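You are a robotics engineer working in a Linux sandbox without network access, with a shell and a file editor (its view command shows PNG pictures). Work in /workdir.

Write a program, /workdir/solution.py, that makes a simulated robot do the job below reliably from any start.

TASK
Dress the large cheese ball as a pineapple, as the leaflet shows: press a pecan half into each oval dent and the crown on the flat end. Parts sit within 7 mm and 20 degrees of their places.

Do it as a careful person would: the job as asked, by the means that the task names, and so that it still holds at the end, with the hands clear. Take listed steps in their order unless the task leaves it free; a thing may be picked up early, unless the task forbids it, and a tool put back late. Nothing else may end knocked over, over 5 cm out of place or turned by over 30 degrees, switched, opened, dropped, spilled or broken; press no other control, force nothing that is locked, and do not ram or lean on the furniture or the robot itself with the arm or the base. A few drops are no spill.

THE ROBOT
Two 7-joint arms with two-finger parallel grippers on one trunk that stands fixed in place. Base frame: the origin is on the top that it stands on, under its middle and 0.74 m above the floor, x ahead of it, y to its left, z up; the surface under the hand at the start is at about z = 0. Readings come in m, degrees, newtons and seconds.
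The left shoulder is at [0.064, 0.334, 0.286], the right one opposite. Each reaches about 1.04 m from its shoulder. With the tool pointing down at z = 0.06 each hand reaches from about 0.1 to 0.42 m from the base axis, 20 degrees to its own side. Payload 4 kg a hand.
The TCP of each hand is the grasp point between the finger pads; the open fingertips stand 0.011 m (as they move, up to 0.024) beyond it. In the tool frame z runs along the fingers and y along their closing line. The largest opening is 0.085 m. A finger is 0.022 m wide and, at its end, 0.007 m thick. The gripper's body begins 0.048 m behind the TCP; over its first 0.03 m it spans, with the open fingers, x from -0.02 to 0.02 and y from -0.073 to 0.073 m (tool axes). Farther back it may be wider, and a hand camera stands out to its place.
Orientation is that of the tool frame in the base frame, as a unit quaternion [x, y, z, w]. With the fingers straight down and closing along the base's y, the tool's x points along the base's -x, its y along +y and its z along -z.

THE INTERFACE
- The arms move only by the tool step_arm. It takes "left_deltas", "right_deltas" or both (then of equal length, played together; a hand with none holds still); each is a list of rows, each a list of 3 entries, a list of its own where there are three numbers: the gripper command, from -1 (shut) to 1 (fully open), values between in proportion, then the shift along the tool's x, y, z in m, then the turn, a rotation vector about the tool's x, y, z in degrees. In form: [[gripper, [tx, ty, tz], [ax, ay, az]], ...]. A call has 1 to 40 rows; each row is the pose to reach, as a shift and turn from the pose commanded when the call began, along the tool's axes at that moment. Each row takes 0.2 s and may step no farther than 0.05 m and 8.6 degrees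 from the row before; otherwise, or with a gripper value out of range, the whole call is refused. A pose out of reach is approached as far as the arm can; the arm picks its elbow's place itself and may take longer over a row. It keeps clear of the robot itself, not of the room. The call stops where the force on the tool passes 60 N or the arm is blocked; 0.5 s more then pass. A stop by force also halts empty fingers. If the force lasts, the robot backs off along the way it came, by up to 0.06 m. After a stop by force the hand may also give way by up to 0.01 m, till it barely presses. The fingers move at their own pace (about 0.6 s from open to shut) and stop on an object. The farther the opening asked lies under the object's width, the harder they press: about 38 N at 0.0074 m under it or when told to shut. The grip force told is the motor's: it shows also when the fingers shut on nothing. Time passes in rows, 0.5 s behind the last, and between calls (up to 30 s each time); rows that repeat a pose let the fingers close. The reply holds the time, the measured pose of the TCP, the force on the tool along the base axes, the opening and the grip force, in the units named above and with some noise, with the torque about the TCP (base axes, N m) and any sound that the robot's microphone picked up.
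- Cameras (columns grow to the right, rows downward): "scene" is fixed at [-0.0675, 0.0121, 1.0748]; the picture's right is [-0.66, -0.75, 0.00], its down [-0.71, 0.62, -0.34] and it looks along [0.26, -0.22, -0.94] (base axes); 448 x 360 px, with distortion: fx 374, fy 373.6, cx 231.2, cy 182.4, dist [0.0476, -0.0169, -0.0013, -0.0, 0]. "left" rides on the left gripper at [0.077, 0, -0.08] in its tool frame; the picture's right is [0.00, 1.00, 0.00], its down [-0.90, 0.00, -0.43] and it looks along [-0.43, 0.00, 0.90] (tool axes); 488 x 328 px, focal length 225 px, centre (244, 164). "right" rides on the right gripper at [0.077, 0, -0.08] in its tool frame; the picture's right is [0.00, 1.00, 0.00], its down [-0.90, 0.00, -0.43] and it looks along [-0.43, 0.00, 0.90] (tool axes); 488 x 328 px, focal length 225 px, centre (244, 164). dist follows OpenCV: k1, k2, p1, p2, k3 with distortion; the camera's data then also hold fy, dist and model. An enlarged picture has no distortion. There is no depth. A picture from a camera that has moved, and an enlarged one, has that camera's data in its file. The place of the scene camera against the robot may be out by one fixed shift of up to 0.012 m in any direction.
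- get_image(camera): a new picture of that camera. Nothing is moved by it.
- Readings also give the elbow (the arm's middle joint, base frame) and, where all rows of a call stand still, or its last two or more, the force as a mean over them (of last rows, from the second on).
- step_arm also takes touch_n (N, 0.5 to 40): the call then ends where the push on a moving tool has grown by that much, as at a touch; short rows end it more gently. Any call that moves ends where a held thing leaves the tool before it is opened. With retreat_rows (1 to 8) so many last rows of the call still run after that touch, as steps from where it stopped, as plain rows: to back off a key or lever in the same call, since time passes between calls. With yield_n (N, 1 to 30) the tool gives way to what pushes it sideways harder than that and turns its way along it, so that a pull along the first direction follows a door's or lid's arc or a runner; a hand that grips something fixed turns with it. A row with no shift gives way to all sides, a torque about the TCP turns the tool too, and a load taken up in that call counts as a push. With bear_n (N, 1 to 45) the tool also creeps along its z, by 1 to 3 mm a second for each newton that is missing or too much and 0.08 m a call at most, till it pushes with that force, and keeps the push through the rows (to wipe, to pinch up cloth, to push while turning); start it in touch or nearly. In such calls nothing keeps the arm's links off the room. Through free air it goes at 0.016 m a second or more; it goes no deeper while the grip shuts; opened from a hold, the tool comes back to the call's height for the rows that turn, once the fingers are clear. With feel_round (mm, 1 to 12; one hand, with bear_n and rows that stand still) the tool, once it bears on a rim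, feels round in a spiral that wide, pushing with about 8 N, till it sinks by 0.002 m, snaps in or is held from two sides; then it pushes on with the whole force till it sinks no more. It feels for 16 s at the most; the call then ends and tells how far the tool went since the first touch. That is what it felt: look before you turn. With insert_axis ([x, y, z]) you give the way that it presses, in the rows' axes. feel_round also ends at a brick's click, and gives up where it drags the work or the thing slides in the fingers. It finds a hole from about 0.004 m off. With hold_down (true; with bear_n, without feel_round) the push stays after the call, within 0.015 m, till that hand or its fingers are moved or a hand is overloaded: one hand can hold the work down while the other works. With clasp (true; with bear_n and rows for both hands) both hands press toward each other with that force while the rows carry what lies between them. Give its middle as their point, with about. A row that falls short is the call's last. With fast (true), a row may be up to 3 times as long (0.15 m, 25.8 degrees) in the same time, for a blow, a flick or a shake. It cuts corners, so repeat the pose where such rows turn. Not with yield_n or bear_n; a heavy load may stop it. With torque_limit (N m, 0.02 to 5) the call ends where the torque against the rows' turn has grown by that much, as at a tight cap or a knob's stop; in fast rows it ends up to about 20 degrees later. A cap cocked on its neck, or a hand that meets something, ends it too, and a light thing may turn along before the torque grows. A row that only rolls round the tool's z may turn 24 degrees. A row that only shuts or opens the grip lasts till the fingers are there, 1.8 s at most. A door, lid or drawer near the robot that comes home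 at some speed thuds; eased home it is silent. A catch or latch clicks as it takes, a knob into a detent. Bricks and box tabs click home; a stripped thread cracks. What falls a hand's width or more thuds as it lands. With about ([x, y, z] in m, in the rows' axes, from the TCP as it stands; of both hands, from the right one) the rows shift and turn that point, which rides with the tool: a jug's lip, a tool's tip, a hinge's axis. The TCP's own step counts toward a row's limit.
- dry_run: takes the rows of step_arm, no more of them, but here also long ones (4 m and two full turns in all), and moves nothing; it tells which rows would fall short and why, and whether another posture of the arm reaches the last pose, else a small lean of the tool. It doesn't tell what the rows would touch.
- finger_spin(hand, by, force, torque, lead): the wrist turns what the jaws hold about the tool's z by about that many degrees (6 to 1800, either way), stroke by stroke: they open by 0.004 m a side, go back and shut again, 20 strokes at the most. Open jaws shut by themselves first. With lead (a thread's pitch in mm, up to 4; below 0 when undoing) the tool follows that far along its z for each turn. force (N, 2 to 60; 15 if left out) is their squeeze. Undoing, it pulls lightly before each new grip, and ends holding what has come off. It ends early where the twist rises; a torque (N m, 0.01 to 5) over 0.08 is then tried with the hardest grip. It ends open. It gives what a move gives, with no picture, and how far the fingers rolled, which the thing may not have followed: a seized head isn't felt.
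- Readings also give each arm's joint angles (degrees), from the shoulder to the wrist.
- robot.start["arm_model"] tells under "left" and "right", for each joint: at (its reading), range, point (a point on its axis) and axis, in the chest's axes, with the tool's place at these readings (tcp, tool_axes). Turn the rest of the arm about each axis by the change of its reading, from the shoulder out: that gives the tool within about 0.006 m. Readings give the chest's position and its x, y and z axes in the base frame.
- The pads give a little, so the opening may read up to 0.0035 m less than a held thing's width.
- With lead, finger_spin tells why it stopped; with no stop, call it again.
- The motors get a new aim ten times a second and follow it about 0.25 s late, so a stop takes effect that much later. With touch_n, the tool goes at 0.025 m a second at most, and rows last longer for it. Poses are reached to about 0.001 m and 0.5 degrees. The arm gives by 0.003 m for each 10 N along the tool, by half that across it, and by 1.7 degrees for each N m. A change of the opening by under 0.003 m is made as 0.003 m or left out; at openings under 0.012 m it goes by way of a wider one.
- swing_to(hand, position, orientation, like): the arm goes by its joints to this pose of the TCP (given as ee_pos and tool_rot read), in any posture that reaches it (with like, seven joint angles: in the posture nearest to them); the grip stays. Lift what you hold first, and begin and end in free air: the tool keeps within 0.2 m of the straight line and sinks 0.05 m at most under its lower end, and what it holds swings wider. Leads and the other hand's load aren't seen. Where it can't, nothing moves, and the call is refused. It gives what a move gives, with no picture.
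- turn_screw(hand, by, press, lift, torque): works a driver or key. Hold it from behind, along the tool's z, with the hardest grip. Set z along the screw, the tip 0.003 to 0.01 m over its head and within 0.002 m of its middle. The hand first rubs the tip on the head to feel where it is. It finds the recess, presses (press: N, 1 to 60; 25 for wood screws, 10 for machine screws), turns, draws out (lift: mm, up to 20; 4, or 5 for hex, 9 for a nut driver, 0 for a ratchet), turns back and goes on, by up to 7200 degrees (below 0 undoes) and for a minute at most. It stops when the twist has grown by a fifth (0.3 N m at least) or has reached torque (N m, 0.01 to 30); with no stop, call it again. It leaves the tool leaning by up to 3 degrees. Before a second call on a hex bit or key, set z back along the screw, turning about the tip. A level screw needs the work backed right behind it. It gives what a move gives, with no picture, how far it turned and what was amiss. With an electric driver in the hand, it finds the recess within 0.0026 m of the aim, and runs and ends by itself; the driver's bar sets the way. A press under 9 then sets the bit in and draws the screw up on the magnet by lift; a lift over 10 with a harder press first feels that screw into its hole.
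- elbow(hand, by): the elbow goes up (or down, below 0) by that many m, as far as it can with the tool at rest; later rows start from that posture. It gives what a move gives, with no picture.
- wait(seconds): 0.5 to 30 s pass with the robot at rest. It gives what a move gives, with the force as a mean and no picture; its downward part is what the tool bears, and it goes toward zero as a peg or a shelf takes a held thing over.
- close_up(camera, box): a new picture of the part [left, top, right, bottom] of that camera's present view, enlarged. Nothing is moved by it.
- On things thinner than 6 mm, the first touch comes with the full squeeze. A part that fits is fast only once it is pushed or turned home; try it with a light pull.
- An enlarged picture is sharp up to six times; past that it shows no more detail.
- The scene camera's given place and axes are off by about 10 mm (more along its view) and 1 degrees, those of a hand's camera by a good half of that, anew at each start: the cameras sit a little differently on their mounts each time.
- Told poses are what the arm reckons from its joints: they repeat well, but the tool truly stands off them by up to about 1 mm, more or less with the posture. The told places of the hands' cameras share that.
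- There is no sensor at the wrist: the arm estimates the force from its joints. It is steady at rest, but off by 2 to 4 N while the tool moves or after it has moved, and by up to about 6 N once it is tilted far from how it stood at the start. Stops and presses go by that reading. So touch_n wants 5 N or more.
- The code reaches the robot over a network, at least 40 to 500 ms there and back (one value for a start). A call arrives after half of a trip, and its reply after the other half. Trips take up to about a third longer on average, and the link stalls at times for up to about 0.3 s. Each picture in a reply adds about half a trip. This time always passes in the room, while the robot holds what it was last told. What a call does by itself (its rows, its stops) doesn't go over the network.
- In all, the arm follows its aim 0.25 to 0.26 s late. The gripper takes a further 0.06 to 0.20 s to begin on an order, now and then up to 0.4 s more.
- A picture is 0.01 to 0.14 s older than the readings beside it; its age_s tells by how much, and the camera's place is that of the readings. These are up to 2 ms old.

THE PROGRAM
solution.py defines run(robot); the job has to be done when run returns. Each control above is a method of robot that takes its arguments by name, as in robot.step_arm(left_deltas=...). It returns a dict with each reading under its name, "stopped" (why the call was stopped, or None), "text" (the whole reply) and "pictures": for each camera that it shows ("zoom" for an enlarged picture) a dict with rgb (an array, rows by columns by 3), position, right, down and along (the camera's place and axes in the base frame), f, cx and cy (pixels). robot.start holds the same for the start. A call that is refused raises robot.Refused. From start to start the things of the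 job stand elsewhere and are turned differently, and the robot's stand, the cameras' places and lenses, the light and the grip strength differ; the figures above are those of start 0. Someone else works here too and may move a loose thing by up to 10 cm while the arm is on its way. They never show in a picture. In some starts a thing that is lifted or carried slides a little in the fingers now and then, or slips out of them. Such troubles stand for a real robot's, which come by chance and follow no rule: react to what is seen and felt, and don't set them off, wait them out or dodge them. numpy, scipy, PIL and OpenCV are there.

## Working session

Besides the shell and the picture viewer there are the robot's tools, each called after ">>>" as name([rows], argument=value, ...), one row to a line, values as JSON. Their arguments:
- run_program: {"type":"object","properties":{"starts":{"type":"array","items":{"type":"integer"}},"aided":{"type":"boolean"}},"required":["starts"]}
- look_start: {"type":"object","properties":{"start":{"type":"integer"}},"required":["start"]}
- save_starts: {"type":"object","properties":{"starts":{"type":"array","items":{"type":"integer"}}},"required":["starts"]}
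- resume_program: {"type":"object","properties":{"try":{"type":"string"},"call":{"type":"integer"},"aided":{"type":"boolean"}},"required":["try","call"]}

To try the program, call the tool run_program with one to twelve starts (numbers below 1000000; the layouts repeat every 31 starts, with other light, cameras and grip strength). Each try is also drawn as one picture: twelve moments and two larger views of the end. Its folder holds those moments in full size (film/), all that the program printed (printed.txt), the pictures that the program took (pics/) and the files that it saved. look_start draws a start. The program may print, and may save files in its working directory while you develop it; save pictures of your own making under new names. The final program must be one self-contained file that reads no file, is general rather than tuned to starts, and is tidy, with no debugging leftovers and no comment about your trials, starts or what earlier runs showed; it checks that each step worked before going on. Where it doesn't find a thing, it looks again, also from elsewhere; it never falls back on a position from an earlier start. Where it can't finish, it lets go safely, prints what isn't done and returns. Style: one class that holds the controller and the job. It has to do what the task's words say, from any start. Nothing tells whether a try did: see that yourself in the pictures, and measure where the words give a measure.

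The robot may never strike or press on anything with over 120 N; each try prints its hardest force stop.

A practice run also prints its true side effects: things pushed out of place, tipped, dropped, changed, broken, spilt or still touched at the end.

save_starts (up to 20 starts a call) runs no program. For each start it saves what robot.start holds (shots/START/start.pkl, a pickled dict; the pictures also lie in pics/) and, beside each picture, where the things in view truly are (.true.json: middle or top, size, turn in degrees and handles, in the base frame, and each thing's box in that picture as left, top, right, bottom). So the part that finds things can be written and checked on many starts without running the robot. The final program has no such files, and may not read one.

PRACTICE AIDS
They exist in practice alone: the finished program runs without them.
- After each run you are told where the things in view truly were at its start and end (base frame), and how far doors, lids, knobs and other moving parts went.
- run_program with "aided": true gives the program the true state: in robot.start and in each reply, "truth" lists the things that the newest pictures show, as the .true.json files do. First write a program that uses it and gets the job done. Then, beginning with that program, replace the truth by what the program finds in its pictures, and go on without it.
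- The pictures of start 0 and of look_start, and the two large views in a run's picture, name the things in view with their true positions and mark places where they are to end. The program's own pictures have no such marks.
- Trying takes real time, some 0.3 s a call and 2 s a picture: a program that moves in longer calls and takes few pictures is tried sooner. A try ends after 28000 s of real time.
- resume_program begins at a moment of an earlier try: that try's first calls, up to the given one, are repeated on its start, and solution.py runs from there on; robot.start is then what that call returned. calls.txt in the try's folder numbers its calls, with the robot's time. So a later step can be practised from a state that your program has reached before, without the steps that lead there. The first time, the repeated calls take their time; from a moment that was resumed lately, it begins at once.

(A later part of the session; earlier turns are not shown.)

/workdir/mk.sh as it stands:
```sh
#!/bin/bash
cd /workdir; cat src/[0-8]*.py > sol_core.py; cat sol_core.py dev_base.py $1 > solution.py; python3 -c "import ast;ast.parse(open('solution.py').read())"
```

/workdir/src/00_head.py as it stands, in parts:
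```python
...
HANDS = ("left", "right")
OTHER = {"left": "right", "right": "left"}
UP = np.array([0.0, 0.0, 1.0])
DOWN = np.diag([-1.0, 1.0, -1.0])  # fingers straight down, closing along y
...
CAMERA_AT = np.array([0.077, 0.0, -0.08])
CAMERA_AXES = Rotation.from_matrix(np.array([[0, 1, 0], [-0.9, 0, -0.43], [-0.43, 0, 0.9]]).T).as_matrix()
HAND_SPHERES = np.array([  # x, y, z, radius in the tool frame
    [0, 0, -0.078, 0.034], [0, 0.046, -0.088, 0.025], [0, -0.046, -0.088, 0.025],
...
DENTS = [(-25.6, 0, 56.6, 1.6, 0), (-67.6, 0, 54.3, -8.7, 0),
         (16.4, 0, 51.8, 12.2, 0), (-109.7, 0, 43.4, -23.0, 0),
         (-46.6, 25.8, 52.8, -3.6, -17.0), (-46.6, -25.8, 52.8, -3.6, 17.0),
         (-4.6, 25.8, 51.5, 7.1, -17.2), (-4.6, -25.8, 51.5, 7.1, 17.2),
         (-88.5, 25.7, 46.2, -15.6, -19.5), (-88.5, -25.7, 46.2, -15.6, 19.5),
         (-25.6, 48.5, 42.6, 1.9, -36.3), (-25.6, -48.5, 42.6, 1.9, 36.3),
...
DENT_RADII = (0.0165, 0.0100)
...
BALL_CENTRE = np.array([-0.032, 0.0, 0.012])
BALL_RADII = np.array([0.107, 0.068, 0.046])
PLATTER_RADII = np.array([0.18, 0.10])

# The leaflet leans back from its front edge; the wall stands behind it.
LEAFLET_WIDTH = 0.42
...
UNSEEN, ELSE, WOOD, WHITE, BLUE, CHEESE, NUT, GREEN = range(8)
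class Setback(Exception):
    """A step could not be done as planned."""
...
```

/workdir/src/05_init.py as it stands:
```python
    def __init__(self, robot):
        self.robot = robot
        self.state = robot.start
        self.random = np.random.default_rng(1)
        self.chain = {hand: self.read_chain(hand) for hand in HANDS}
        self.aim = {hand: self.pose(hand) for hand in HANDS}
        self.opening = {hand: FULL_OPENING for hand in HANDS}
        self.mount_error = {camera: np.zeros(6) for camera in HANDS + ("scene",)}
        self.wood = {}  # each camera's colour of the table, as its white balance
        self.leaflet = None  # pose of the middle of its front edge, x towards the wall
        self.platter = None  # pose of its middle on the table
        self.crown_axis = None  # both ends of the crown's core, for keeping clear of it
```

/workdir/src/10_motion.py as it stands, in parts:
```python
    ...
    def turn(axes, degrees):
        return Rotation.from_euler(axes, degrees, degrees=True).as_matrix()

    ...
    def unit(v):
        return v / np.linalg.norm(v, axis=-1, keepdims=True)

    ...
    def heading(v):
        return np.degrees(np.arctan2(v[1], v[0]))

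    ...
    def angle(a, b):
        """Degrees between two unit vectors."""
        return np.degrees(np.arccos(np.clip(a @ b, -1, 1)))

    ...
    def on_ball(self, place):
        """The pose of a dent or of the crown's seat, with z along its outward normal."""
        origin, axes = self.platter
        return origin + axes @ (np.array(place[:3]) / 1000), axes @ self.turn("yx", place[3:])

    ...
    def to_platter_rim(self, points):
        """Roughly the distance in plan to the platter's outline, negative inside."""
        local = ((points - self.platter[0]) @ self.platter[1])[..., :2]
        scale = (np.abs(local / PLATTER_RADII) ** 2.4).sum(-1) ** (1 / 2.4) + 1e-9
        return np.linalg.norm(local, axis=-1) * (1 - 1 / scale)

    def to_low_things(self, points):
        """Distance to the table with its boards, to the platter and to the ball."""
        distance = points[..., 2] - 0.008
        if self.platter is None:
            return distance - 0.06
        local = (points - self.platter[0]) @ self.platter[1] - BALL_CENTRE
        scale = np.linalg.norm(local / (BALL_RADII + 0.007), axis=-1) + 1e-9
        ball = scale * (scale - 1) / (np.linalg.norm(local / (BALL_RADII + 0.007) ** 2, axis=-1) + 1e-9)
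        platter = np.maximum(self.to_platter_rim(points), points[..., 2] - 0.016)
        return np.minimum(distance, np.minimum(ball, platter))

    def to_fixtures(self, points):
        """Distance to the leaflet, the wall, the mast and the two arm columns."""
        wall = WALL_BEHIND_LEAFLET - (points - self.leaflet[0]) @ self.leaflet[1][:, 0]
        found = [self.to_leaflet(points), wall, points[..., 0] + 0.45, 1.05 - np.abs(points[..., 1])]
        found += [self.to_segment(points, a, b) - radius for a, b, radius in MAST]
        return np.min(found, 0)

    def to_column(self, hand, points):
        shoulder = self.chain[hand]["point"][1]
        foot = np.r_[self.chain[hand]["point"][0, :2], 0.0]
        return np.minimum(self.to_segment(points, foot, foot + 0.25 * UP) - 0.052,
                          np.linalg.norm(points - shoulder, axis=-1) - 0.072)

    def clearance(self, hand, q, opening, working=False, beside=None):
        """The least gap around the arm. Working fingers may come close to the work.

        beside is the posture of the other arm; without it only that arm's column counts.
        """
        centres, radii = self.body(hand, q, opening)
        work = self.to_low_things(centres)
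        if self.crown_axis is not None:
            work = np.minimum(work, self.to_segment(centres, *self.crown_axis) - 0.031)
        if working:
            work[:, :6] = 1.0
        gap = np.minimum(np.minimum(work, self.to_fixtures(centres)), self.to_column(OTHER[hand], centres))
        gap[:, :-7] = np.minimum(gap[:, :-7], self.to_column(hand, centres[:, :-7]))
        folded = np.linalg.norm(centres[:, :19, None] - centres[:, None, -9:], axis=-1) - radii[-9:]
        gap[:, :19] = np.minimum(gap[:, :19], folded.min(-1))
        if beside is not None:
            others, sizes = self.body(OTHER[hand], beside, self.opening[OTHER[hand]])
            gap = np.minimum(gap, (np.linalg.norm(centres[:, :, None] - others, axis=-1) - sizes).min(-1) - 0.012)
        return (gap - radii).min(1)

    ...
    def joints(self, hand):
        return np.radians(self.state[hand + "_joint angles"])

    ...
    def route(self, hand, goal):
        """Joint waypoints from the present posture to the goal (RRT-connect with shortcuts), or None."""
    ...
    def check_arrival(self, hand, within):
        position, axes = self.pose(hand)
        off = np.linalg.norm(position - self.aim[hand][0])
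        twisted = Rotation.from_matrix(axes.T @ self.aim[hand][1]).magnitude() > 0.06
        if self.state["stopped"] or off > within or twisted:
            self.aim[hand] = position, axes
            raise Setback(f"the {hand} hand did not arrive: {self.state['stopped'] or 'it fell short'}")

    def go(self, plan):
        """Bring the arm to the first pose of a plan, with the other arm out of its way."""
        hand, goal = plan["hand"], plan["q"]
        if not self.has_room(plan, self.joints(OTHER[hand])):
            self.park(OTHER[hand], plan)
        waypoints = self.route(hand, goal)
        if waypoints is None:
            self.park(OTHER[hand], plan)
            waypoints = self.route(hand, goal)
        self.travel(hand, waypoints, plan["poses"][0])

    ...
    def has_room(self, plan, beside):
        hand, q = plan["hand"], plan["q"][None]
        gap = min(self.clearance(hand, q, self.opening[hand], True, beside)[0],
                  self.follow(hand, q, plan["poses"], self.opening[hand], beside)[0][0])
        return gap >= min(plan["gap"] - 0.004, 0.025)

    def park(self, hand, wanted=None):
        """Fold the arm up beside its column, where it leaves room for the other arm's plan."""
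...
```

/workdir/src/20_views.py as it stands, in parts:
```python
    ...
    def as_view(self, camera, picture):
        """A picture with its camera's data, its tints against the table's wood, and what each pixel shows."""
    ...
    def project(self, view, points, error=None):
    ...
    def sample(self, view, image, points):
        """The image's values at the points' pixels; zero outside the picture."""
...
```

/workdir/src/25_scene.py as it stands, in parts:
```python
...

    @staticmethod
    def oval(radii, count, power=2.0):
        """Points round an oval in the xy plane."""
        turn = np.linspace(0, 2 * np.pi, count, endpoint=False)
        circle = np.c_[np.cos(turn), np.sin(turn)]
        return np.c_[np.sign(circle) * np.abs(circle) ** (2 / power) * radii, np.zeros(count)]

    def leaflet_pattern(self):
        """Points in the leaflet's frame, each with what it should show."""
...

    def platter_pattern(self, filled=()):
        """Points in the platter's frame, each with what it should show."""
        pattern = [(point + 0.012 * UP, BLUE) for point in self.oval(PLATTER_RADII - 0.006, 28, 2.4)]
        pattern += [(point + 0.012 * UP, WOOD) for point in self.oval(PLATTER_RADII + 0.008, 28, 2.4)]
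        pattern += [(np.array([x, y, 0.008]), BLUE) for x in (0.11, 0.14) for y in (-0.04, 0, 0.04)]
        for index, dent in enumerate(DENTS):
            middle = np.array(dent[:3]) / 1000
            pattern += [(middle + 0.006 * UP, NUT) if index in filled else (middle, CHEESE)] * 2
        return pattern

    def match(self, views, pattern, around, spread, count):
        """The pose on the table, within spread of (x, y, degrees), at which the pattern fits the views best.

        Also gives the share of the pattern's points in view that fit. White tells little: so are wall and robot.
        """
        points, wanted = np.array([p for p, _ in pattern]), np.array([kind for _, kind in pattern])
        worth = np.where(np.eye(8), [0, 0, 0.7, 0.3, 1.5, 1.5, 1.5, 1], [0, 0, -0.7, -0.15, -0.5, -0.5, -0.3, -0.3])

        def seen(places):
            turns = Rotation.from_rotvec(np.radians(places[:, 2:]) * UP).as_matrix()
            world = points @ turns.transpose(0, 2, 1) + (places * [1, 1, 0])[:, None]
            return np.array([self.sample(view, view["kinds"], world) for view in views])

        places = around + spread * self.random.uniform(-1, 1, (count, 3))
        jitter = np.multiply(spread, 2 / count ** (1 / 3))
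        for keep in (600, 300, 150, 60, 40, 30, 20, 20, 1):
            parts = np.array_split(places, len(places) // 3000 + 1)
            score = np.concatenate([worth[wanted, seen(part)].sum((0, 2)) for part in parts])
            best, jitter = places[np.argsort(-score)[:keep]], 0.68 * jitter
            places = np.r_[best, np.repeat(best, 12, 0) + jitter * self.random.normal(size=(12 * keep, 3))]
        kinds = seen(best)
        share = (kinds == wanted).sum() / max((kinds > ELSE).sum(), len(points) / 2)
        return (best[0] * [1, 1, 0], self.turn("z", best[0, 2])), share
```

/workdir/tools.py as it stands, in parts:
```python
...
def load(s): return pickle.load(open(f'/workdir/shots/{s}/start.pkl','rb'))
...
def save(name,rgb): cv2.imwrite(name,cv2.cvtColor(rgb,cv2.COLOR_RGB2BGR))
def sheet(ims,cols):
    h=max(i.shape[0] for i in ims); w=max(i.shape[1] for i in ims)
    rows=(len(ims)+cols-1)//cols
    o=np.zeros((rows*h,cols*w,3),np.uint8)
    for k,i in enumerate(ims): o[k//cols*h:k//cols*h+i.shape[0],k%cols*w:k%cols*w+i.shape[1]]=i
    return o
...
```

```bash
cd /workdir && python3 - <<'EOF'
s=open('src/10_motion.py').read()
a=s.index('    def to_low_things'); b=s.index('    def to_fixtures')
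s=s[:a]+'''    def to_ball(self, points, swell=0.0):
        """Roughly the distance to the ball, made larger all round by swell."""
        radii = BALL_RADII + swell
        local = ((points - self.platter[0]) @ self.platter[1] - BALL_CENTRE) / radii
        scale = np.linalg.norm(local, axis=-1) + 1e-9
        return scale * (scale - 1) / (np.linalg.norm(local / radii, axis=-1) + 1e-9)

    def to_low_things(self, points):
        """Distance to the table with its boards, to the platter, to the dressed ball and to the crown."""
        platter = np.maximum(self.to_platter_rim(points), points[..., 2] - 0.016)
        return np.min([points[..., 2] - BOARD_HEIGHT, platter, self.to_ball(points, 0.007), self.to_crown(points)], 0)

    def to_crown(self, points):
        if self.crown_axis is None:
            return np.ones(points.shape[:-1])
        return self.to_segment(points, *self.crown_axis) - 0.031

'''+s[b:]
s=s.replace('''        if self.crown_axis is not None:
            work = np.minimum(work, self.to_segment(centres, *self.crown_axis) - 0.031)
''','')
s=s.replace('''        if not self.has_room(plan, self.joints(OTHER[hand])):
            self.park(OTHER[hand], plan)
        waypoints = self.route(hand, goal)
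''','''        if self.active == OTHER[hand] or not self.has_room(plan, self.joints(OTHER[hand])):
            self.park(OTHER[hand], plan)
        self.active = hand
        waypoints = self.route(hand, goal)
''')
open('src/10_motion.py','w').write(s)
s=open('src/00_head.py').read()
s=s.replace('''PLATTER_RADII = np.array([0.18, 0.10])
''','''PLATTER_RADII = np.array([0.18, 0.10])
BOARD_HEIGHT = 0.008
''')
open('src/00_head.py','w').write(s)
s=open('src/25_scene.py').read()
a=s.index('    def match')
s=s[:a]+'''    def search(self, score, around, spread, count):
        """The row of numbers within spread of around that scores best, by a narrowing random search."""
        rows = around + spread * self.random.uniform(-1, 1, (count, len(spread)))
        jitter = np.multiply(spread, 2 / count ** (1 / len(spread)))
        for keep in np.geomspace(count / 120 + 20, 15, 9).astype(int):
            scores = np.concatenate([score(part) for part in np.array_split(rows, len(rows) // 3000 + 1)])
            best, jitter = rows[np.argsort(-scores)[:keep]], 0.68 * jitter
            rows = np.r_[best, np.repeat(best, 12, 0) + jitter * self.random.normal(size=(12 * keep, len(spread)))]
        return best[0]

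    @staticmethod
    def set_out(points, places):
        """The points, once for each place: a row of x, y, z and degrees about the vertical."""
        turns = Rotation.from_rotvec(np.radians(places[:, 3:]) * UP).as_matrix()
        return points @ turns.transpose(0, 2, 1) + places[:, None, :3]

    def match(self, views, pattern, around, spread, count):
        """The pose on the table, within spread of (x, y, degrees), at which the pattern fits the views best.

        Also gives the share of the pattern's points in view that fit. White tells little: so are wall and robot.
        """
        points, wanted = np.array([p for p, _ in pattern]), np.array([kind for _, kind in pattern])
        worth = np.where(np.eye(8), [0, 0, 0.7, 0.3, 1.5, 1.5, 1.5, 1], [0, 0, -0.7, -0.15, -0.5, -0.5, -0.3, -0.3])

        def seen(places):
            world = self.set_out(points, np.insert(places, 2, 0, 1))
            return np.array([self.sample(view, view["kinds"], world) for view in views])

        best = self.search(lambda places: worth[wanted, seen(places)].sum((0, 2)), around, spread, count)
        kinds = seen(best[None])
        share = (kinds == wanted).sum() / max((kinds > ELSE).sum(), len(points) / 2)
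        return (best * [1, 1, 0], self.turn("z", best[2])), share

    def place_of(self, pose):
        return np.array([pose[0][0], pose[0][1], self.heading(pose[1][:, 0])])

    def find_leaflet(self, views):
        """The leaflet and the wall behind it are all that can be in the arms' way high up."""
        for _ in range(4):
            self.leaflet, share = self.match(views, self.leaflet_pattern(), [0.45, 0, 0], [0.45, 0.65, 110], 100000)
            if share > 0.6:
                return
            views = [self.photo(camera) for camera in self.mount_error]
        print("The leaflet is not seen clearly.")

    def find_platter(self, views):
        self.platter, _ = self.match(views, self.platter_pattern(), [0.35, 0, 0], [0.35, 0.55, 180], 80000)

    def match_platter(self, view, reach):
        """Move the platter to where this view shows it, up to reach away; tells whether it was seen."""
        pose, share = self.match([view], self.platter_pattern(), self.place_of(self.platter),
                                 [reach, reach, min(180, 700 * reach)], int(2e5 * reach))
        if share > 0.7:
            self.platter = pose
        return share > 0.7

    def trace_rims(self, view):
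        """Find the thin dark rims of the empty dents in an enlarged view.

        Gives points on the rims in the platter's frame, their pixels and the rims' normals in the picture.
        """
        eye, rims = self.eye(view)[0], []
        for index, dent in enumerate(DENTS):
            middle, axes = self.on_ball(dent)
            if index not in self.filled and self.unit(eye - middle) @ axes[:, 2] > 0.5:
                rims.append(self.oval(DENT_RADII, 24) @ self.turn("yx", dent[3:]).T + np.array(dent[:3]) / 1000)
        if not rims:
            return np.empty((0, 3)), np.empty((0, 2)), np.empty((0, 2))
        rims = np.array(rims)
        per_mm = view["focal"][0] / np.linalg.norm(eye - self.on_ball(DENTS[0])[0]) / 1000
        shade = view["light"] + view["blue"]
        dark = cv2.GaussianBlur(shade, (0, 0), 1.5 * per_mm) - cv2.GaussianBlur(shade, (0, 0), 0.3 * per_mm)
        size = 2 * int(1.5 * per_mm) + 1
        dark[cv2.erode((view["kinds"] == CHEESE).astype(np.uint8), np.ones((size, size))) == 0] = 0
        wide = cv2.GaussianBlur(np.clip(dark, 0, 0.06), (0, 0), 0.8 * per_mm)
        known = self.mount_error[view["camera"]].any()
        place = self.search(lambda places: self.sample(view, wide, self.set_out(rims[:, ::2].reshape(-1, 3), places)).sum(1),
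                            np.insert(self.place_of(self.platter), 2, 0),
                            [0.005, 0.005, 0.001, 2] if known else [0.009, 0.009, 0.012, 5], 4000)
        pixels = self.project(view, self.set_out(rims.reshape(-1, 3), place[None])[0]).reshape(len(rims), -1, 2)
        normals = self.unit(np.roll(pixels, -1, 1) - np.roll(pixels, 1, 1))[..., ::-1] * [1, -1]
        steps = np.linspace(-1.6, 1.6, 41) * per_mm
        across = pixels[..., None, :] + normals[..., None, :] * steps[:, None]
        depth = map_coordinates(dark, [across[..., 1], across[..., 0]], order=1)
        found = (depth.max(-1) > 0.015) & (np.abs(depth.argmax(-1) - 20) < 19)
        found &= (found.mean(1) > 0.45)[:, None]
        return rims[found], (pixels + normals * steps[depth.argmax(-1)][..., None])[found], normals[found]

    def fit_rims(self, traced, hands=()):
        """Fit the platter's pose, and the mounts of these hands' cameras, to pairs of a view and its traced rims.

        Gives the median misfit in pixels.
        """
        first = np.r_[self.place_of(self.platter), np.ravel([self.mount_error[hand] for hand in hands])]
        leeway = np.r_[0.01, 0.01, 1.0, np.tile([0.01] * 3 + [0.012] * 3, len(hands))]

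        def misfit(x):
            errors = dict(zip(hands, x[3:].reshape(-1, 6)))
            place = np.insert(x[:3], 2, 0)[None]
            return np.concatenate([((self.project(view, self.set_out(points, place)[0], errors.get(view["camera"]))
                                     - pixels) * normals).sum(1) for view, (points, pixels, normals) in traced])

        x = least_squares(lambda x: np.r_[misfit(x), (x - first) / leeway], first, loss="soft_l1", x_scale=leeway).x
        self.platter = np.r_[x[:2], 0], self.turn("z", x[2])
        self.mount_error.update(zip(hands, x[3:].reshape(-1, 6)))
        return np.median(np.abs(misfit(x)))

    def study_ball(self, hand, count):
        """Views of the ball from well different sides, each with its traced rims."""
        traced, earlier = [], []
        for _ in range(count + 3):
            middle = self.on_ball(DENTS[0])[0] - 0.012 * self.platter[1][:, 0]
            if len(traced) == count or not self.look_at(middle, 0.2, [hand], earlier, 35, 70):
                break
            earlier.append(self.aim[hand][1])
            if self.match_platter(self.photo(hand), 0.02 if traced else 0.12):
                view = self.photo(hand, self.on_ball(DENTS[0])[0] - 0.012 * self.platter[1][:, 0], 0.075)
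                rims = self.trace_rims(view)
                if len(rims[0]) >= 12:
                    traced.append((view, rims))
        return traced

    def calibrate(self):
        """The dents show at once where the platter stands and how each hand's camera sits on its mount."""
        traced = [pair for hand in HANDS[::-1] for pair in self.study_ball(hand, 4)]
        hands = [hand for hand in HANDS if sum(view["camera"] == hand for view, _ in traced) >= 2]
        if not hands:
            raise Setback("the ball's dents are not seen")
        traced = [pair for pair in traced if pair[0]["camera"] in hands]
        self.fit_rims(traced, hands)
        self.fit_rims([(view, self.trace_rims(view)) for view, _ in traced], hands)
        self.hands = hands
'''
s=s.replace("def platter_pattern(self, filled=()):","def platter_pattern(self):").replace("if index in filled else","if index in self.filled else")
open('src/25_scene.py','w').write(s)
s=open('src/05_init.py').read()
s=s.replace('''        self.wood = {}''','''        self.hands = HANDS  # those whose cameras can be trusted
        self.active = "left"  # the hand that is not parked
        self.filled = set()  # the dents that hold a pecan
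        self.wood = {}''')
open('src/05_init.py','w').write(s)
EOF
cat >> src/20_views.py <<'EOF'

    def photo(self, camera, point=None, radius=None):
        """A whole picture, or an enlarged one of what lies within radius of the point."""
        if point is None:
            return self.as_view(camera, self.robot.get_image(camera=camera)["pictures"][camera])
        first, (position, axes) = self.robot.start["pictures"][camera], self.pose(camera)
        frame = {"camera": camera, "position": position + axes @ CAMERA_AT, "axes": axes @ CAMERA_AXES,
                 "focal": first["f"], "centre": np.array([first["cx"], first["cy"]]), "lens": np.zeros(0)}
        size = np.array(first["rgb"].shape[1::-1], float)
        depth = max((point - frame["position"]) @ frame["axes"][:, 2], 0.05)
        half = size / size[1] * np.clip(first["f"] * radius / depth, size[1] / 12, size[1] / 2.2)
        middle = np.clip(self.project(frame, point), half, size - half)
        reply = self.robot.close_up(camera=camera, box=np.r_[middle - half, middle + half].tolist())
        return self.as_view(camera, reply["pictures"]["zoom"])

    def sight_gap(self, eye, points):
        """How closely the lines of sight from the eye to the points pass fixtures, ball and crown."""
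        line = points[..., None, :] + np.linspace(0.04, 1, 25)[:, None] * (eye - points)[..., None, :]
        return np.min([self.to_fixtures(line), self.to_ball(line, -0.004), self.to_crown(line) + 0.008,
                       *(self.to_column(hand, line) for hand in HANDS)], 0).min(-1)

    def look_at(self, point, distance, hands, earlier=(), apart=35, turned=0, normal=UP, lean=40):
        """Aim a hand's camera at the point, from up to lean degrees off the normal; gives the hand, or None.

        The line of sight lies apart degrees from those of the earlier tool axes, and the tool is turned from them.
        """
        base = Rotation.align_vectors([normal], [UP])[0].as_matrix()
        aimed = DOWN @ self.turn("y", AIM_OFF_FINGERS)
        sight = self.turn("y", -AIM_OFF_FINGERS)[:, 2]
        options = []
        for tilt in np.linspace(0, lean, 3):
            for bearing in range(0, 360, 30) if tilt else [0]:
                leaning = base @ self.turn("zyz", [-bearing, tilt, bearing])
                eye = point + distance * leaning[:, 2]
                if self.sight_gap(eye, point) < 0.002:
                    continue
                for roll in range(0, 360, 30):
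                    axes = leaning @ self.turn("z", roll) @ aimed
                    if all(self.angle(axes @ sight, other @ sight) >= apart
                           and self.twist(axes, other) >= turned for other in earlier):
                        for hand in hands:
                            effort = self.twist(axes, self.aim[hand][1]) + 60 * (hand != self.active)
                            options.append((effort + (0.5 if earlier else 2) * tilt, hand,
                                            (eye - axes @ CAMERA_AT, axes), 0.02 * tilt * (not earlier)))
        plans = []
        for _, hand, pose, penalty in sorted(options, key=lambda option: option[0]):
            plan = self.plan(hand, [pose])
            if plan and plan["gap"] > 0.015:
                plans.append(dict(plan, cost=plan["cost"] + penalty + 1.5 * (hand != self.active)))
            if len(plans) == 12:
                break
        for plan in sorted(plans, key=lambda plan: plan["cost"])[:3]:
            try:
                self.go(plan)
                return plan["hand"]
            except Setback as setback:
                print(setback)
        return None
EOF
python3 - <<'EOF'
s=open('/workdir/src/10_motion.py').read()
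s=s.replace('''    @staticmethod
    def to_segment''','''    @staticmethod
    def twist(a, b):
        """Degrees between two orientations."""
        return np.degrees(np.arccos(np.clip(((a * b).sum() - 1) / 2, -1, 1)))

    @staticmethod
    def to_segment''')
s=s.replace('''        twisted = Rotation.from_matrix(axes.T @ self.aim[hand][1]).magnitude() > 0.06
        if self.state["stopped"] or off > within or twisted:''','''        if self.state["stopped"] or off > within or self.twist(axes, self.aim[hand][1]) > 3.5:''')
open('/workdir/src/10_motion.py','w').write(s)
s=open('/workdir/src/00_head.py').read()
s=s.replace('''HAND_SPHERES =''','''AIM_OFF_FINGERS = 11  # degrees from the tool's z to the middle of the part of the picture that the fingers leave free
HAND_SPHERES =''')
open('/workdir/src/00_head.py','w').write(s)
EOF
cat > dev_base.py <<'EOF'

import pickle, time, traceback
np.set_printoptions(suppress=True,precision=4,linewidth=160)
class Spy:
    def __init__(s,r): s.r=r; s.start=r.start; s.Refused=r.Refused; s.n=0; s.truth=r.start.get('truth'); s.pic=None; s.calls=0
    def __getattr__(s,k):
        def f(**a):
            o=getattr(s.r,k)(**a); s.calls+=1
            if o.get('pictures'):
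                s.truth=o.get('truth'); s.pic=list(o['pictures'].values())[0]; s.n+=1
            if 'sound' in o['text'].lower() or 'thud' in o['text'].lower(): print('   SOUND',[l for l in o['text'].split('\n') if 'sound' in l.lower() or 'thud' in l.lower()])
            return o
        return f
class Dev(PineappleDresser):
    keep=True
    def __init__(s,robot): super().__init__(Spy(robot))
    def photo(s,camera,point=None,radius=None):
        v=super().photo(camera,point,radius); v['n']=s.robot.n; v['truth']=s.robot.truth
        if s.keep:
            p=dict(s.robot.pic); p['rgb']=cv2.imencode('.png',p['rgb'])[1]
            pickle.dump(dict(pic=p,camera=camera,point=point,radius=radius,truth=s.robot.truth,mount=dict(s.mount_error),platter=s.platter,leaflet=s.leaflet,filled=set(s.filled),wood=dict(s.wood),state={k:v for k,v in s.state.items() if k not in('pictures','truth','text','arm_model')},call=s.robot.calls),open('v%03d.pkl'%s.robot.n,'wb'))
        return v
    def log(s,h,tag=''):
        o=s.state; p,R=s.pose(h)
        print(tag,'dev',((s.aim[h][0]-p)@R*1e3).round(1),'F',(np.array(o[h+'_contact_force'])@R).round(1),'w',o[h+'_grip_width'],'gf',o[h+'_grip_force'],o['stopped'] or '')
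    def near(s,p,name='pecan half'):
        T=[t for t in s.robot.truth or [] if t['name']==name]
        if not T: return None
        return min(T,key=lambda t:np.linalg.norm(np.array(t['centre'])-p))
EOF
cat > dev3.py <<'EOF'
class D(Dev):
    def fit_rims(s,traced,hands=()):
        m=super().fit_rims(traced,hands); print('fit',[len(r[0]) for v,r in traced],round(m,2),s.place_of(s.platter),*[(h,(s.mount_error[h][:3]*1e3).round(1),np.degrees(s.mount_error[h][3:]).round(2)) for h in hands]); return m
def run(robot):
    d=D(robot); t0=time.time()
    V=[d.as_view(c,p) for c,p in robot.start['pictures'].items()]
    d.find_leaflet(V); d.find_platter(V)
    T=robot.start['truth']
    cr=[t for t in T if t['name']=='pineapple crown']
    if cr: d.crown_axis=(np.r_[cr[0]['centre'][:2],.02],np.r_[cr[0]['centre'][:2],.075])
    d.calibrate(); print([ (t['centre'],t['yaw']) for t in T if t['name']=='large cheese ball'],d.state['t'],time.time()-t0)
    P=sorted([t for t in T if t['name']=='pecan half'],key=lambda t:-t['tilt'])[:5]+cr
    for t in P:
        c=np.array(t['centre']); earlier=[]; crown=t['name']!='pecan half'
        keep=d.crown_axis
        if crown: d.crown_axis=None
        for k in range(3):
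            h=d.look_at(c,.24 if crown else .19,HANDS,earlier,35 if k<2 else 38,lean=60 if crown else 40)
            if not h: print('no view',t); break
            earlier.append(d.aim[h][1]); d.photo(h); v=d.photo(h,c,.06 if crown else .028); print(v['n'],h,t['name'],c,t['tilt'],round(d.state['t']),round(time.time()-t0))
EOF
./mk.sh dev3.py
```

```text
(no output)
```

>>> run_program(starts=[2,7,13], aided=true)

```text
start 2: the program ran to its end; ended at 168 s after 93 calls; force stops 0; side effects: none; picture: runs/037_start2/film.png
truly, at the start (base frame, m): large cheese ball middle [0.41, -0.126, 0.029], turned -92.0 degrees; pecan half middle [0.372, -0.347, 0.013], turned -18.0 degrees; pecan half middle [0.236, -0.1, 0.005], turned -174.0 degrees; pecan half middle [0.252, -0.034, 0.005], turned -105.0 degrees; pecan half middle [0.571, 0.143, 0.005], turned 51.0 degrees; pecan half middle [0.441, 0.172, 0.005], turned -85.0 degrees; pecan half middle [0.402, -0.395, 0.013], turned 105.0 degrees; pecan half middle [0.489, 0.163, 0.005], turned 138.0 degrees; pecan half middle [0.373, 0.127, 0.005], turned 50.0 degrees; pineapple crown middle [0.616, -0.377, 0.05], turned 178.0 degrees; pecan board middle [0.343, -0.437, 0.004], turned -95.0 degrees; leaflet middle [0.631, -0.104, 0.133], turned -91.0 degrees; pecan board middle [0.29, 0.218, 0.004], turned -55.0 degrees
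truly, at the end (base frame, m): large cheese ball middle [0.41, -0.126, 0.029], turned -92.0 degrees; pecan half middle [0.571, 0.143, 0.005], turned 51.0 degrees; pecan half middle [0.441, 0.172, 0.005], turned -85.0 degrees; pecan half middle [0.402, -0.395, 0.013], turned 105.0 degrees; pecan half middle [0.489, 0.163, 0.005], turned 138.0 degrees; pecan half middle [0.373, 0.127, 0.005], turned 50.0 degrees; pineapple crown middle [0.616, -0.377, 0.05], turned 178.0 degrees; leaflet middle [0.632, -0.104, 0.133], turned -91.0 degrees; pecan board middle [0.343, -0.437, 0.004], turned -95.0 degrees
fit [115, 79, 72, 53, 263, 142, 189, 154] 0.37 [  0.4104  -0.1255 -91.4632] ('left', array([-1.3, -7.8, -5.1]), array([-0.33,  0.58, -0.54])) ('right', array([-4.8, -3.4,  2.3]), array([-0.26,  0.91,  0.35]))
fit [104, 77, 51, 53, 263, 141, 165, 154] 0.35 [  0.4105  -0.1255 -91.394 ] ('left', array([-1.5, -7.8, -5.1]), array([-0.33,  0.66, -0.59])) ('right', array([-4.7, -3.4,  2.4]), array([-0.25,  0.91,  0.27]))
[([0.41, -0.126, 0.029], -92.0)] 59.6 65.75439143180847
18 left pecan half [0.373 0.127 0.005] 180 65 71
20 left pecan half [0.373 0.127 0.005] 180 69 76
22 left pecan half [0.373 0.127 0.005] 180 78 84
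24 right pecan half [ 0.372 -0.347  0.013] 0 87 93
26 right pecan half [ 0.372 -0.347  0.013] 0 91 98
28 right pecan half [ 0.372 -0.347  0.013] 0 97 104
30 right pecan half [ 0.236 -0.1    0.005] 0 100 108
32 right pecan half [ 0.236 -0.1    0.005] 0 105 114
34 right pecan half [ 0.236 -0.1    0.005] 0 109 118
36 right pecan half [ 0.252 -0.034  0.005] 0 112 122
38 right pecan half [ 0.252 -0.034  0.005] 0 118 128
40 right pecan half [ 0.252 -0.034  0.005] 0 127 136
42 right pecan half [0.571 0.143 0.005] 0 132 141
44 right pecan half [0.571 0.143 0.005] 0 138 147
46 right pecan half [0.571 0.143 0.005] 0 143 152
48 right pineapple crown [ 0.616 -0.377  0.05 ] 0 150 158
50 right pineapple crown [ 0.616 -0.377  0.05 ] 0 155 163
52 right pineapple crown [ 0.616 -0.377  0.05 ] 0 167 173

start 7: the program ran to its end; ended at 166 s after 95 calls; force stops 0; side effects: none; picture: runs/037_start7/film.png
truly, at the start (base frame, m): large cheese ball middle [0.349, -0.163, 0.029], turned -92.0 degrees; pecan half middle [0.276, 0.054, 0.005], turned -166.0 degrees; pecan half middle [0.305, -0.439, 0.013], turned 132.0 degrees; pecan half middle [0.216, 0.265, 0.011], turned 68.0 degrees; pecan half middle [0.115, -0.519, 0.005], turned 35.0 degrees; pecan half middle [0.375, 0.169, 0.005], turned -169.0 degrees; pecan half middle [0.202, -0.298, 0.005], turned -137.0 degrees; pecan half middle [0.122, -0.088, 0.005], turned 76.0 degrees; pecan half middle [0.224, -0.565, 0.013], turned -7.0 degrees; pecan half middle [0.436, 0.052, 0.005], turned 96.0 degrees; pecan half middle [0.342, -0.532, 0.013], turned -66.0 degrees; pecan half middle [0.229, 0.18, 0.013], turned 70.0 degrees; pecan half middle [0.243, -0.638, 0.005], turned 17.0 degrees; pecan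 half middle [0.271, 0.253, 0.013], turned 171.0 degrees; pecan half middle [0.426, -0.458, 0.005], turned 149.0 degrees; pineapple crown middle [0.446, -0.564, 0.05], turned -98.0 degrees
truly, at the end (base frame, m): large cheese ball middle [0.349, -0.163, 0.029], turned -92.0 degrees; pecan half middle [0.276, 0.054, 0.005], turned -166.0 degrees; pecan half middle [0.305, -0.439, 0.013], turned 132.0 degrees; pecan half middle [0.216, 0.265, 0.011], turned 68.0 degrees; pecan half middle [0.115, -0.519, 0.005], turned 35.0 degrees; pecan half middle [0.375, 0.169, 0.005], turned -169.0 degrees; pecan half middle [0.202, -0.298, 0.005], turned -137.0 degrees; pecan half middle [0.122, -0.088, 0.005], turned 76.0 degrees; pecan half middle [0.224, -0.565, 0.013], turned -7.0 degrees; pecan half middle [0.436, 0.052, 0.005], turned 96.0 degrees; pecan half middle [0.342, -0.532, 0.013], turned -66.0 degrees; pecan half middle [0.229, 0.18, 0.013], turned 70.0 degrees; pecan half middle [0.243, -0.638, 0.005], turned 17.0 degrees; pecan half middle [0.271, 0.253, 0.013], turned 171.0 degrees; pecan half middle [0.426, -0.458, 0.005], turned 149.0 degrees; pineapple crown middle [0.446, -0.564, 0.05], turned -98.0 degrees
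fit [174, 105, 94, 124, 124, 64, 51] 0.34 [  0.3492  -0.1623 -91.8581] ('left', array([ 0.5, -3.6, -0.7]), array([-0.1 , -0.04,  0.26])) ('right', array([ 4.8, -0.3, -0.7]), array([0.11, 0.22, 0.96]))
fit [174, 104, 94, 124, 125, 83, 51] 0.35 [  0.3491  -0.1623 -92.0181] ('left', array([ 0.6, -3.6, -0.8]), array([-0.1 , -0.11,  0.37])) ('right', array([ 4.5, -0.6, -0.8]), array([0.01, 0.28, 1.13]))
[([0.349, -0.163, 0.029], -92.0)] 48.4 56.83529305458069
16 left pecan half [0.216 0.265 0.011] 31 53 62
18 left pecan half [0.216 0.265 0.011] 31 58 67
20 left pecan half [0.216 0.265 0.011] 31 64 74
22 left pecan half [0.276 0.054 0.005] 0 74 83
24 left pecan half [0.276 0.054 0.005] 0 78 88
26 left pecan half [0.276 0.054 0.005] 0 82 92
28 left pecan half [ 0.305 -0.439  0.013] 0 87 98
30 left pecan half [ 0.305 -0.439  0.013] 0 92 105
32 right pecan half [ 0.305 -0.439  0.013] 0 107 119
34 right pecan half [ 0.115 -0.519  0.005] 0 110 123
36 right pecan half [ 0.115 -0.519  0.005] 0 114 128
38 right pecan half [ 0.115 -0.519  0.005] 0 123 136
40 right pecan half [0.375 0.169 0.005] 0 130 143
42 right pecan half [0.375 0.169 0.005] 0 134 147
44 right pecan half [0.375 0.169 0.005] 0 141 154
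46 right pineapple crown [ 0.446 -0.564  0.05 ] 0 149 161
48 right pineapple crown [ 0.446 -0.564  0.05 ] 0 155 166
50 right pineapple crown [ 0.446 -0.564  0.05 ] 0 165 175

start 13: the program ran to its end; ended at 206 s after 114 calls; force stops 1, the hardest at 63 N; side effects: none; picture: runs/037_start13/film.png
truly, at the start (base frame, m): large cheese ball middle [0.326, -0.184, 0.029], turned -145.0 degrees; pecan half middle [0.224, 0.013, 0.005], turned -96.0 degrees; pecan half middle [0.684, -0.318, 0.005], turned 87.0 degrees; pecan half middle [0.304, 0.079, 0.005], turned -12.0 degrees; pecan half middle [0.522, -0.351, 0.013], turned -60.0 degrees; pecan half middle [0.175, -0.012, 0.005], turned 11.0 degrees; pecan half middle [0.365, -0.397, 0.005], turned -118.0 degrees; pecan half middle [-0.098, 0.107, 0.005], turned 176.0 degrees; pecan half middle [0.415, -0.556, 0.005], turned 123.0 degrees; pecan half middle [0.269, 0.184, 0.005], turned -174.0 degrees; pecan half middle [0.336, -0.439, 0.005], turned -154.0 degrees; pecan half middle [0.055, -0.122, 0.005], turned -126.0 degrees; pecan half middle [0.453, -0.513, 0.005], turned -152.0 degrees; pecan half middle [0.042, 0.167, 0.013], turned -176.0 degrees; pecan half middle [0.597, -0.228, 0.005], turned -11.0 degrees; pineapple crown middle [0.679, -0.164, 0.05], turned 127.0 degrees
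truly, at the end (base frame, m): large cheese ball middle [0.326, -0.184, 0.029], turned -145.0 degrees; pecan half middle [0.224, 0.013, 0.005], turned -96.0 degrees; pecan half middle [0.684, -0.318, 0.005], turned 87.0 degrees; pecan half middle [0.304, 0.079, 0.005], turned -12.0 degrees; pecan half middle [0.522, -0.351, 0.013], turned -60.0 degrees; pecan half middle [0.175, -0.012, 0.005], turned 11.0 degrees; pecan half middle [0.365, -0.397, 0.005], turned -118.0 degrees; pecan half middle [-0.098, 0.107, 0.005], turned 176.0 degrees; pecan half middle [0.415, -0.556, 0.005], turned 123.0 degrees; pecan half middle [0.269, 0.184, 0.005], turned -174.0 degrees; pecan half middle [0.336, -0.439, 0.005], turned -154.0 degrees; pecan half middle [0.055, -0.122, 0.005], turned -126.0 degrees; pecan half middle [0.453, -0.513, 0.005], turned -152.0 degrees; pecan half middle [0.042, 0.167, 0.013], turned -176.0 degrees; pecan half middle [0.597, -0.228, 0.005], turned -11.0 degrees; pineapple crown middle [0.679, -0.164, 0.05], turned 127.0 degrees
fit [100, 73, 99, 79, 73, 45] 0.4 [   0.3277   -0.1833 -144.9864] ('left', array([-4.7, -1.3,  2.1]), array([ 0.55, -0.09, -0.18])) ('right', array([ 1.3, -6.5, -1. ]), array([0.02, 0.47, 0.99]))
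fit [102, 73, 99, 79, 74, 46] 0.43 [   0.3277   -0.1832 -145.0655] ('left', array([-5. , -1. ,  2.2]), array([ 0.61, -0.03, -0.1 ])) ('right', array([ 1.3, -6.7, -1. ]), array([-0.03,  0.48,  1.03]))
[([0.326, -0.184, 0.029], -145.0)] 81.3 92.84086537361145
24 left pecan half [0.224 0.013 0.005] 0 87 99
26 left pecan half [0.224 0.013 0.005] 0 91 104
28 left pecan half [0.224 0.013 0.005] 0 95 109
30 left pecan half [ 0.684 -0.318  0.005] 0 102 118
the left hand did not arrive: stopped (left hand): the force on the tool passed its limit at 63 N (the readings are from after the stop); the commanded pose is now the measured one
32 right pecan half [ 0.684 -0.318  0.005] 0 140 152
34 right pecan half [ 0.684 -0.318  0.005] 0 144 156
36 right pecan half [0.304 0.079 0.005] 0 149 161
38 right pecan half [0.304 0.079 0.005] 0 153 165
40 right pecan half [0.304 0.079 0.005] 0 161 172
42 right pecan half [ 0.522 -0.351  0.013] 0 167 178
44 right pecan half [ 0.522 -0.351  0.013] 0 171 182
46 right pecan half [ 0.522 -0.351  0.013] 0 179 191
48 right pecan half [ 0.175 -0.012  0.005] 0 185 197
50 right pecan half [ 0.175 -0.012  0.005] 0 188 201
52 right pecan half [ 0.175 -0.012  0.005] 0 192 205
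54 right pineapple crown [ 0.679 -0.164  0.05 ] 0 196 210
56 right pineapple crown [ 0.679 -0.164  0.05 ] 0 199 214
58 right pineapple crown [ 0.679 -0.164  0.05 ] 0 205 221
```

```bash
cd /workdir && cat >> tools.py <<'EOF'
def vp(run,n):
    d=glob.glob(f'/workdir/runs/{run}')[0]; o=pickle.load(open(f'{d}/v{n:03d}.pkl','rb'))
    o['pic']['rgb']=cv2.imdecode(o['pic']['rgb'],1); return o
def vshow(run,ns,cols=4,out='v/a.png',scale=1):
    ims=[]
    for n in ns:
        try: im=vp(run,n)['pic']['rgb'].copy()
        except FileNotFoundError: continue
        if scale!=1: im=cv2.resize(im,None,fx=scale,fy=scale,interpolation=cv2.INTER_AREA)
        cv2.putText(im,str(n),(5,20),0,0.6,(255,0,0),2); ims.append(im)
    save(out,sheet(ims,cols))
EOF
sed -n 55,75p runs/037_start13/calls.txt; ls runs/037_start13/film; python3 -c "
from tools import *
vshow('037_start13',[1,2,3,4,5,6,7,8,9,10,11,12,29,30,31,32],4)
for n in (29,31): print(vp('037_start13',n)['state'],vp('037_start13',n)['leaflet'])
"
```

```text
55 99.2 s swing_to
56 101.5 s swing_to
57 101.6 s get_image
58 101.7 s close_up
59 106.2 s swing_to
60 118.4 s swing_to
61 128.6 s swing_to
62 132.1 s swing_to
63 135.1 s swing_to
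64 138.0 s swing_to
65 140.2 s swing_to
66 140.3 s get_image
67 140.4 s close_up
68 144.0 s swing_to
69 144.1 s get_image
70 144.2 s close_up
71 146.4 s swing_to
72 149.2 s swing_to
73 149.3 s get_image
74 149.5 s close_up
75 152.8 s swing_to
00_0s.png
01_14s.png
02_34s.png
03_45s.png
04_60s.png
05_74s.png
06_95s.png
07_118s.png
08_138s.png
09_157s.png
10_185s.png
11_206s.png
{'stopped': None, 't': 101.5, 'left_ee_pos': [0.6566, -0.2425, 0.0856], 'left_tool_rot': [-0.675, 0.698, -0.237, -0.021], 'left_contact_force': [0.4, 1.3, 1.4], 'left_torque': [0.08, 0.22, -0.04], 'left_grip_width': 0.0851, 'left_grip_force': 0.0, 'left_joint angles': [34.9, 68.7, -25.7, 40.4, -154.7, -47.1, -140.2], 'left_elbow': [0.384, 0.111, 0.441], 'right_ee_pos': [0.133, -0.6059, 0.3556], 'right_tool_rot': [0.991, 0.13, 0.001, 0.0], 'right_contact_force': [1.3, -1.1, 1.0], 'right_torque': [0.23, 0.31, -0.05], 'right_grip_width': 0.0851, 'right_grip_force': 0.1, 'right_joint angles': [-53.3, -4.4, 20.4, 101.6, 1.5, 82.6, 88.4], 'right_elbow': [0.0369, -0.3089, 0.7061], 'chest position': [0.0, -0.0, 0.2859], 'chest axes': [[1.0, 0.0, 0.0], [0.0, 1.0, 0.0], [0.0, 0.0, 1.0]]} (array([0.45523003, 0.03277978, 0.        ]), array([[ 0.74649274, -0.66539356,  0.        ],
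       [ 0.66539356,  0.74649274,  0.        ],
       [ 0.        ,  0.        ,  1.        ]]))
{'stopped': None, 't': 140.2, 'left_ee_pos': [-0.0096, 0.6052, 0.3564], 'left_tool_rot': [0.992, 0.129, 0.003, 0.0], 'left_contact_force': [-0.8, 1.3, 0.1], 'left_torque': [0.02, -0.12, -0.04], 'left_grip_width': 0.0851, 'left_grip_force': 0.1, 'left_joint angles': [-9.2, -26.2, 64.2, 102.6, -156.8, -89.4, -124.1], 'left_elbow': [-0.12, 0.31, 0.6662], 'right_ee_pos': [0.648, -0.3766, 0.096], 'right_tool_rot': [0.951, 0.237, 0.045, -0.191], 'right_contact_force': [1.5, 0.6, 0.1], 'right_torque': [-0.17, 0.24, -0.16], 'right_grip_width': 0.0851, 'right_grip_force': 0.0, 'right_joint angles': [-9.5, 53.7, 13.4, 66.4, -33.9, 72.2, 60.2], 'right_elbow': [0.3939, -0.3919, 0.534], 'chest position': [0.0, -0.0, 0.2859], 'chest axes': [[1.0, 0.0001, 0.0], [-0.0001, 1.0, 0.0], [0.0, 0.0, 1.0]], 'stops so far': '1, the hardest at 63 N'} (array([0.45523003, 0.03277978, 0.        ]), array([[ 0.74649274, -0.66539356,  0.        ],
       [ 0.66539356,  0.74649274,  0.        ],
       [ 0.        ,  0.        ,  1.        ]]))
```

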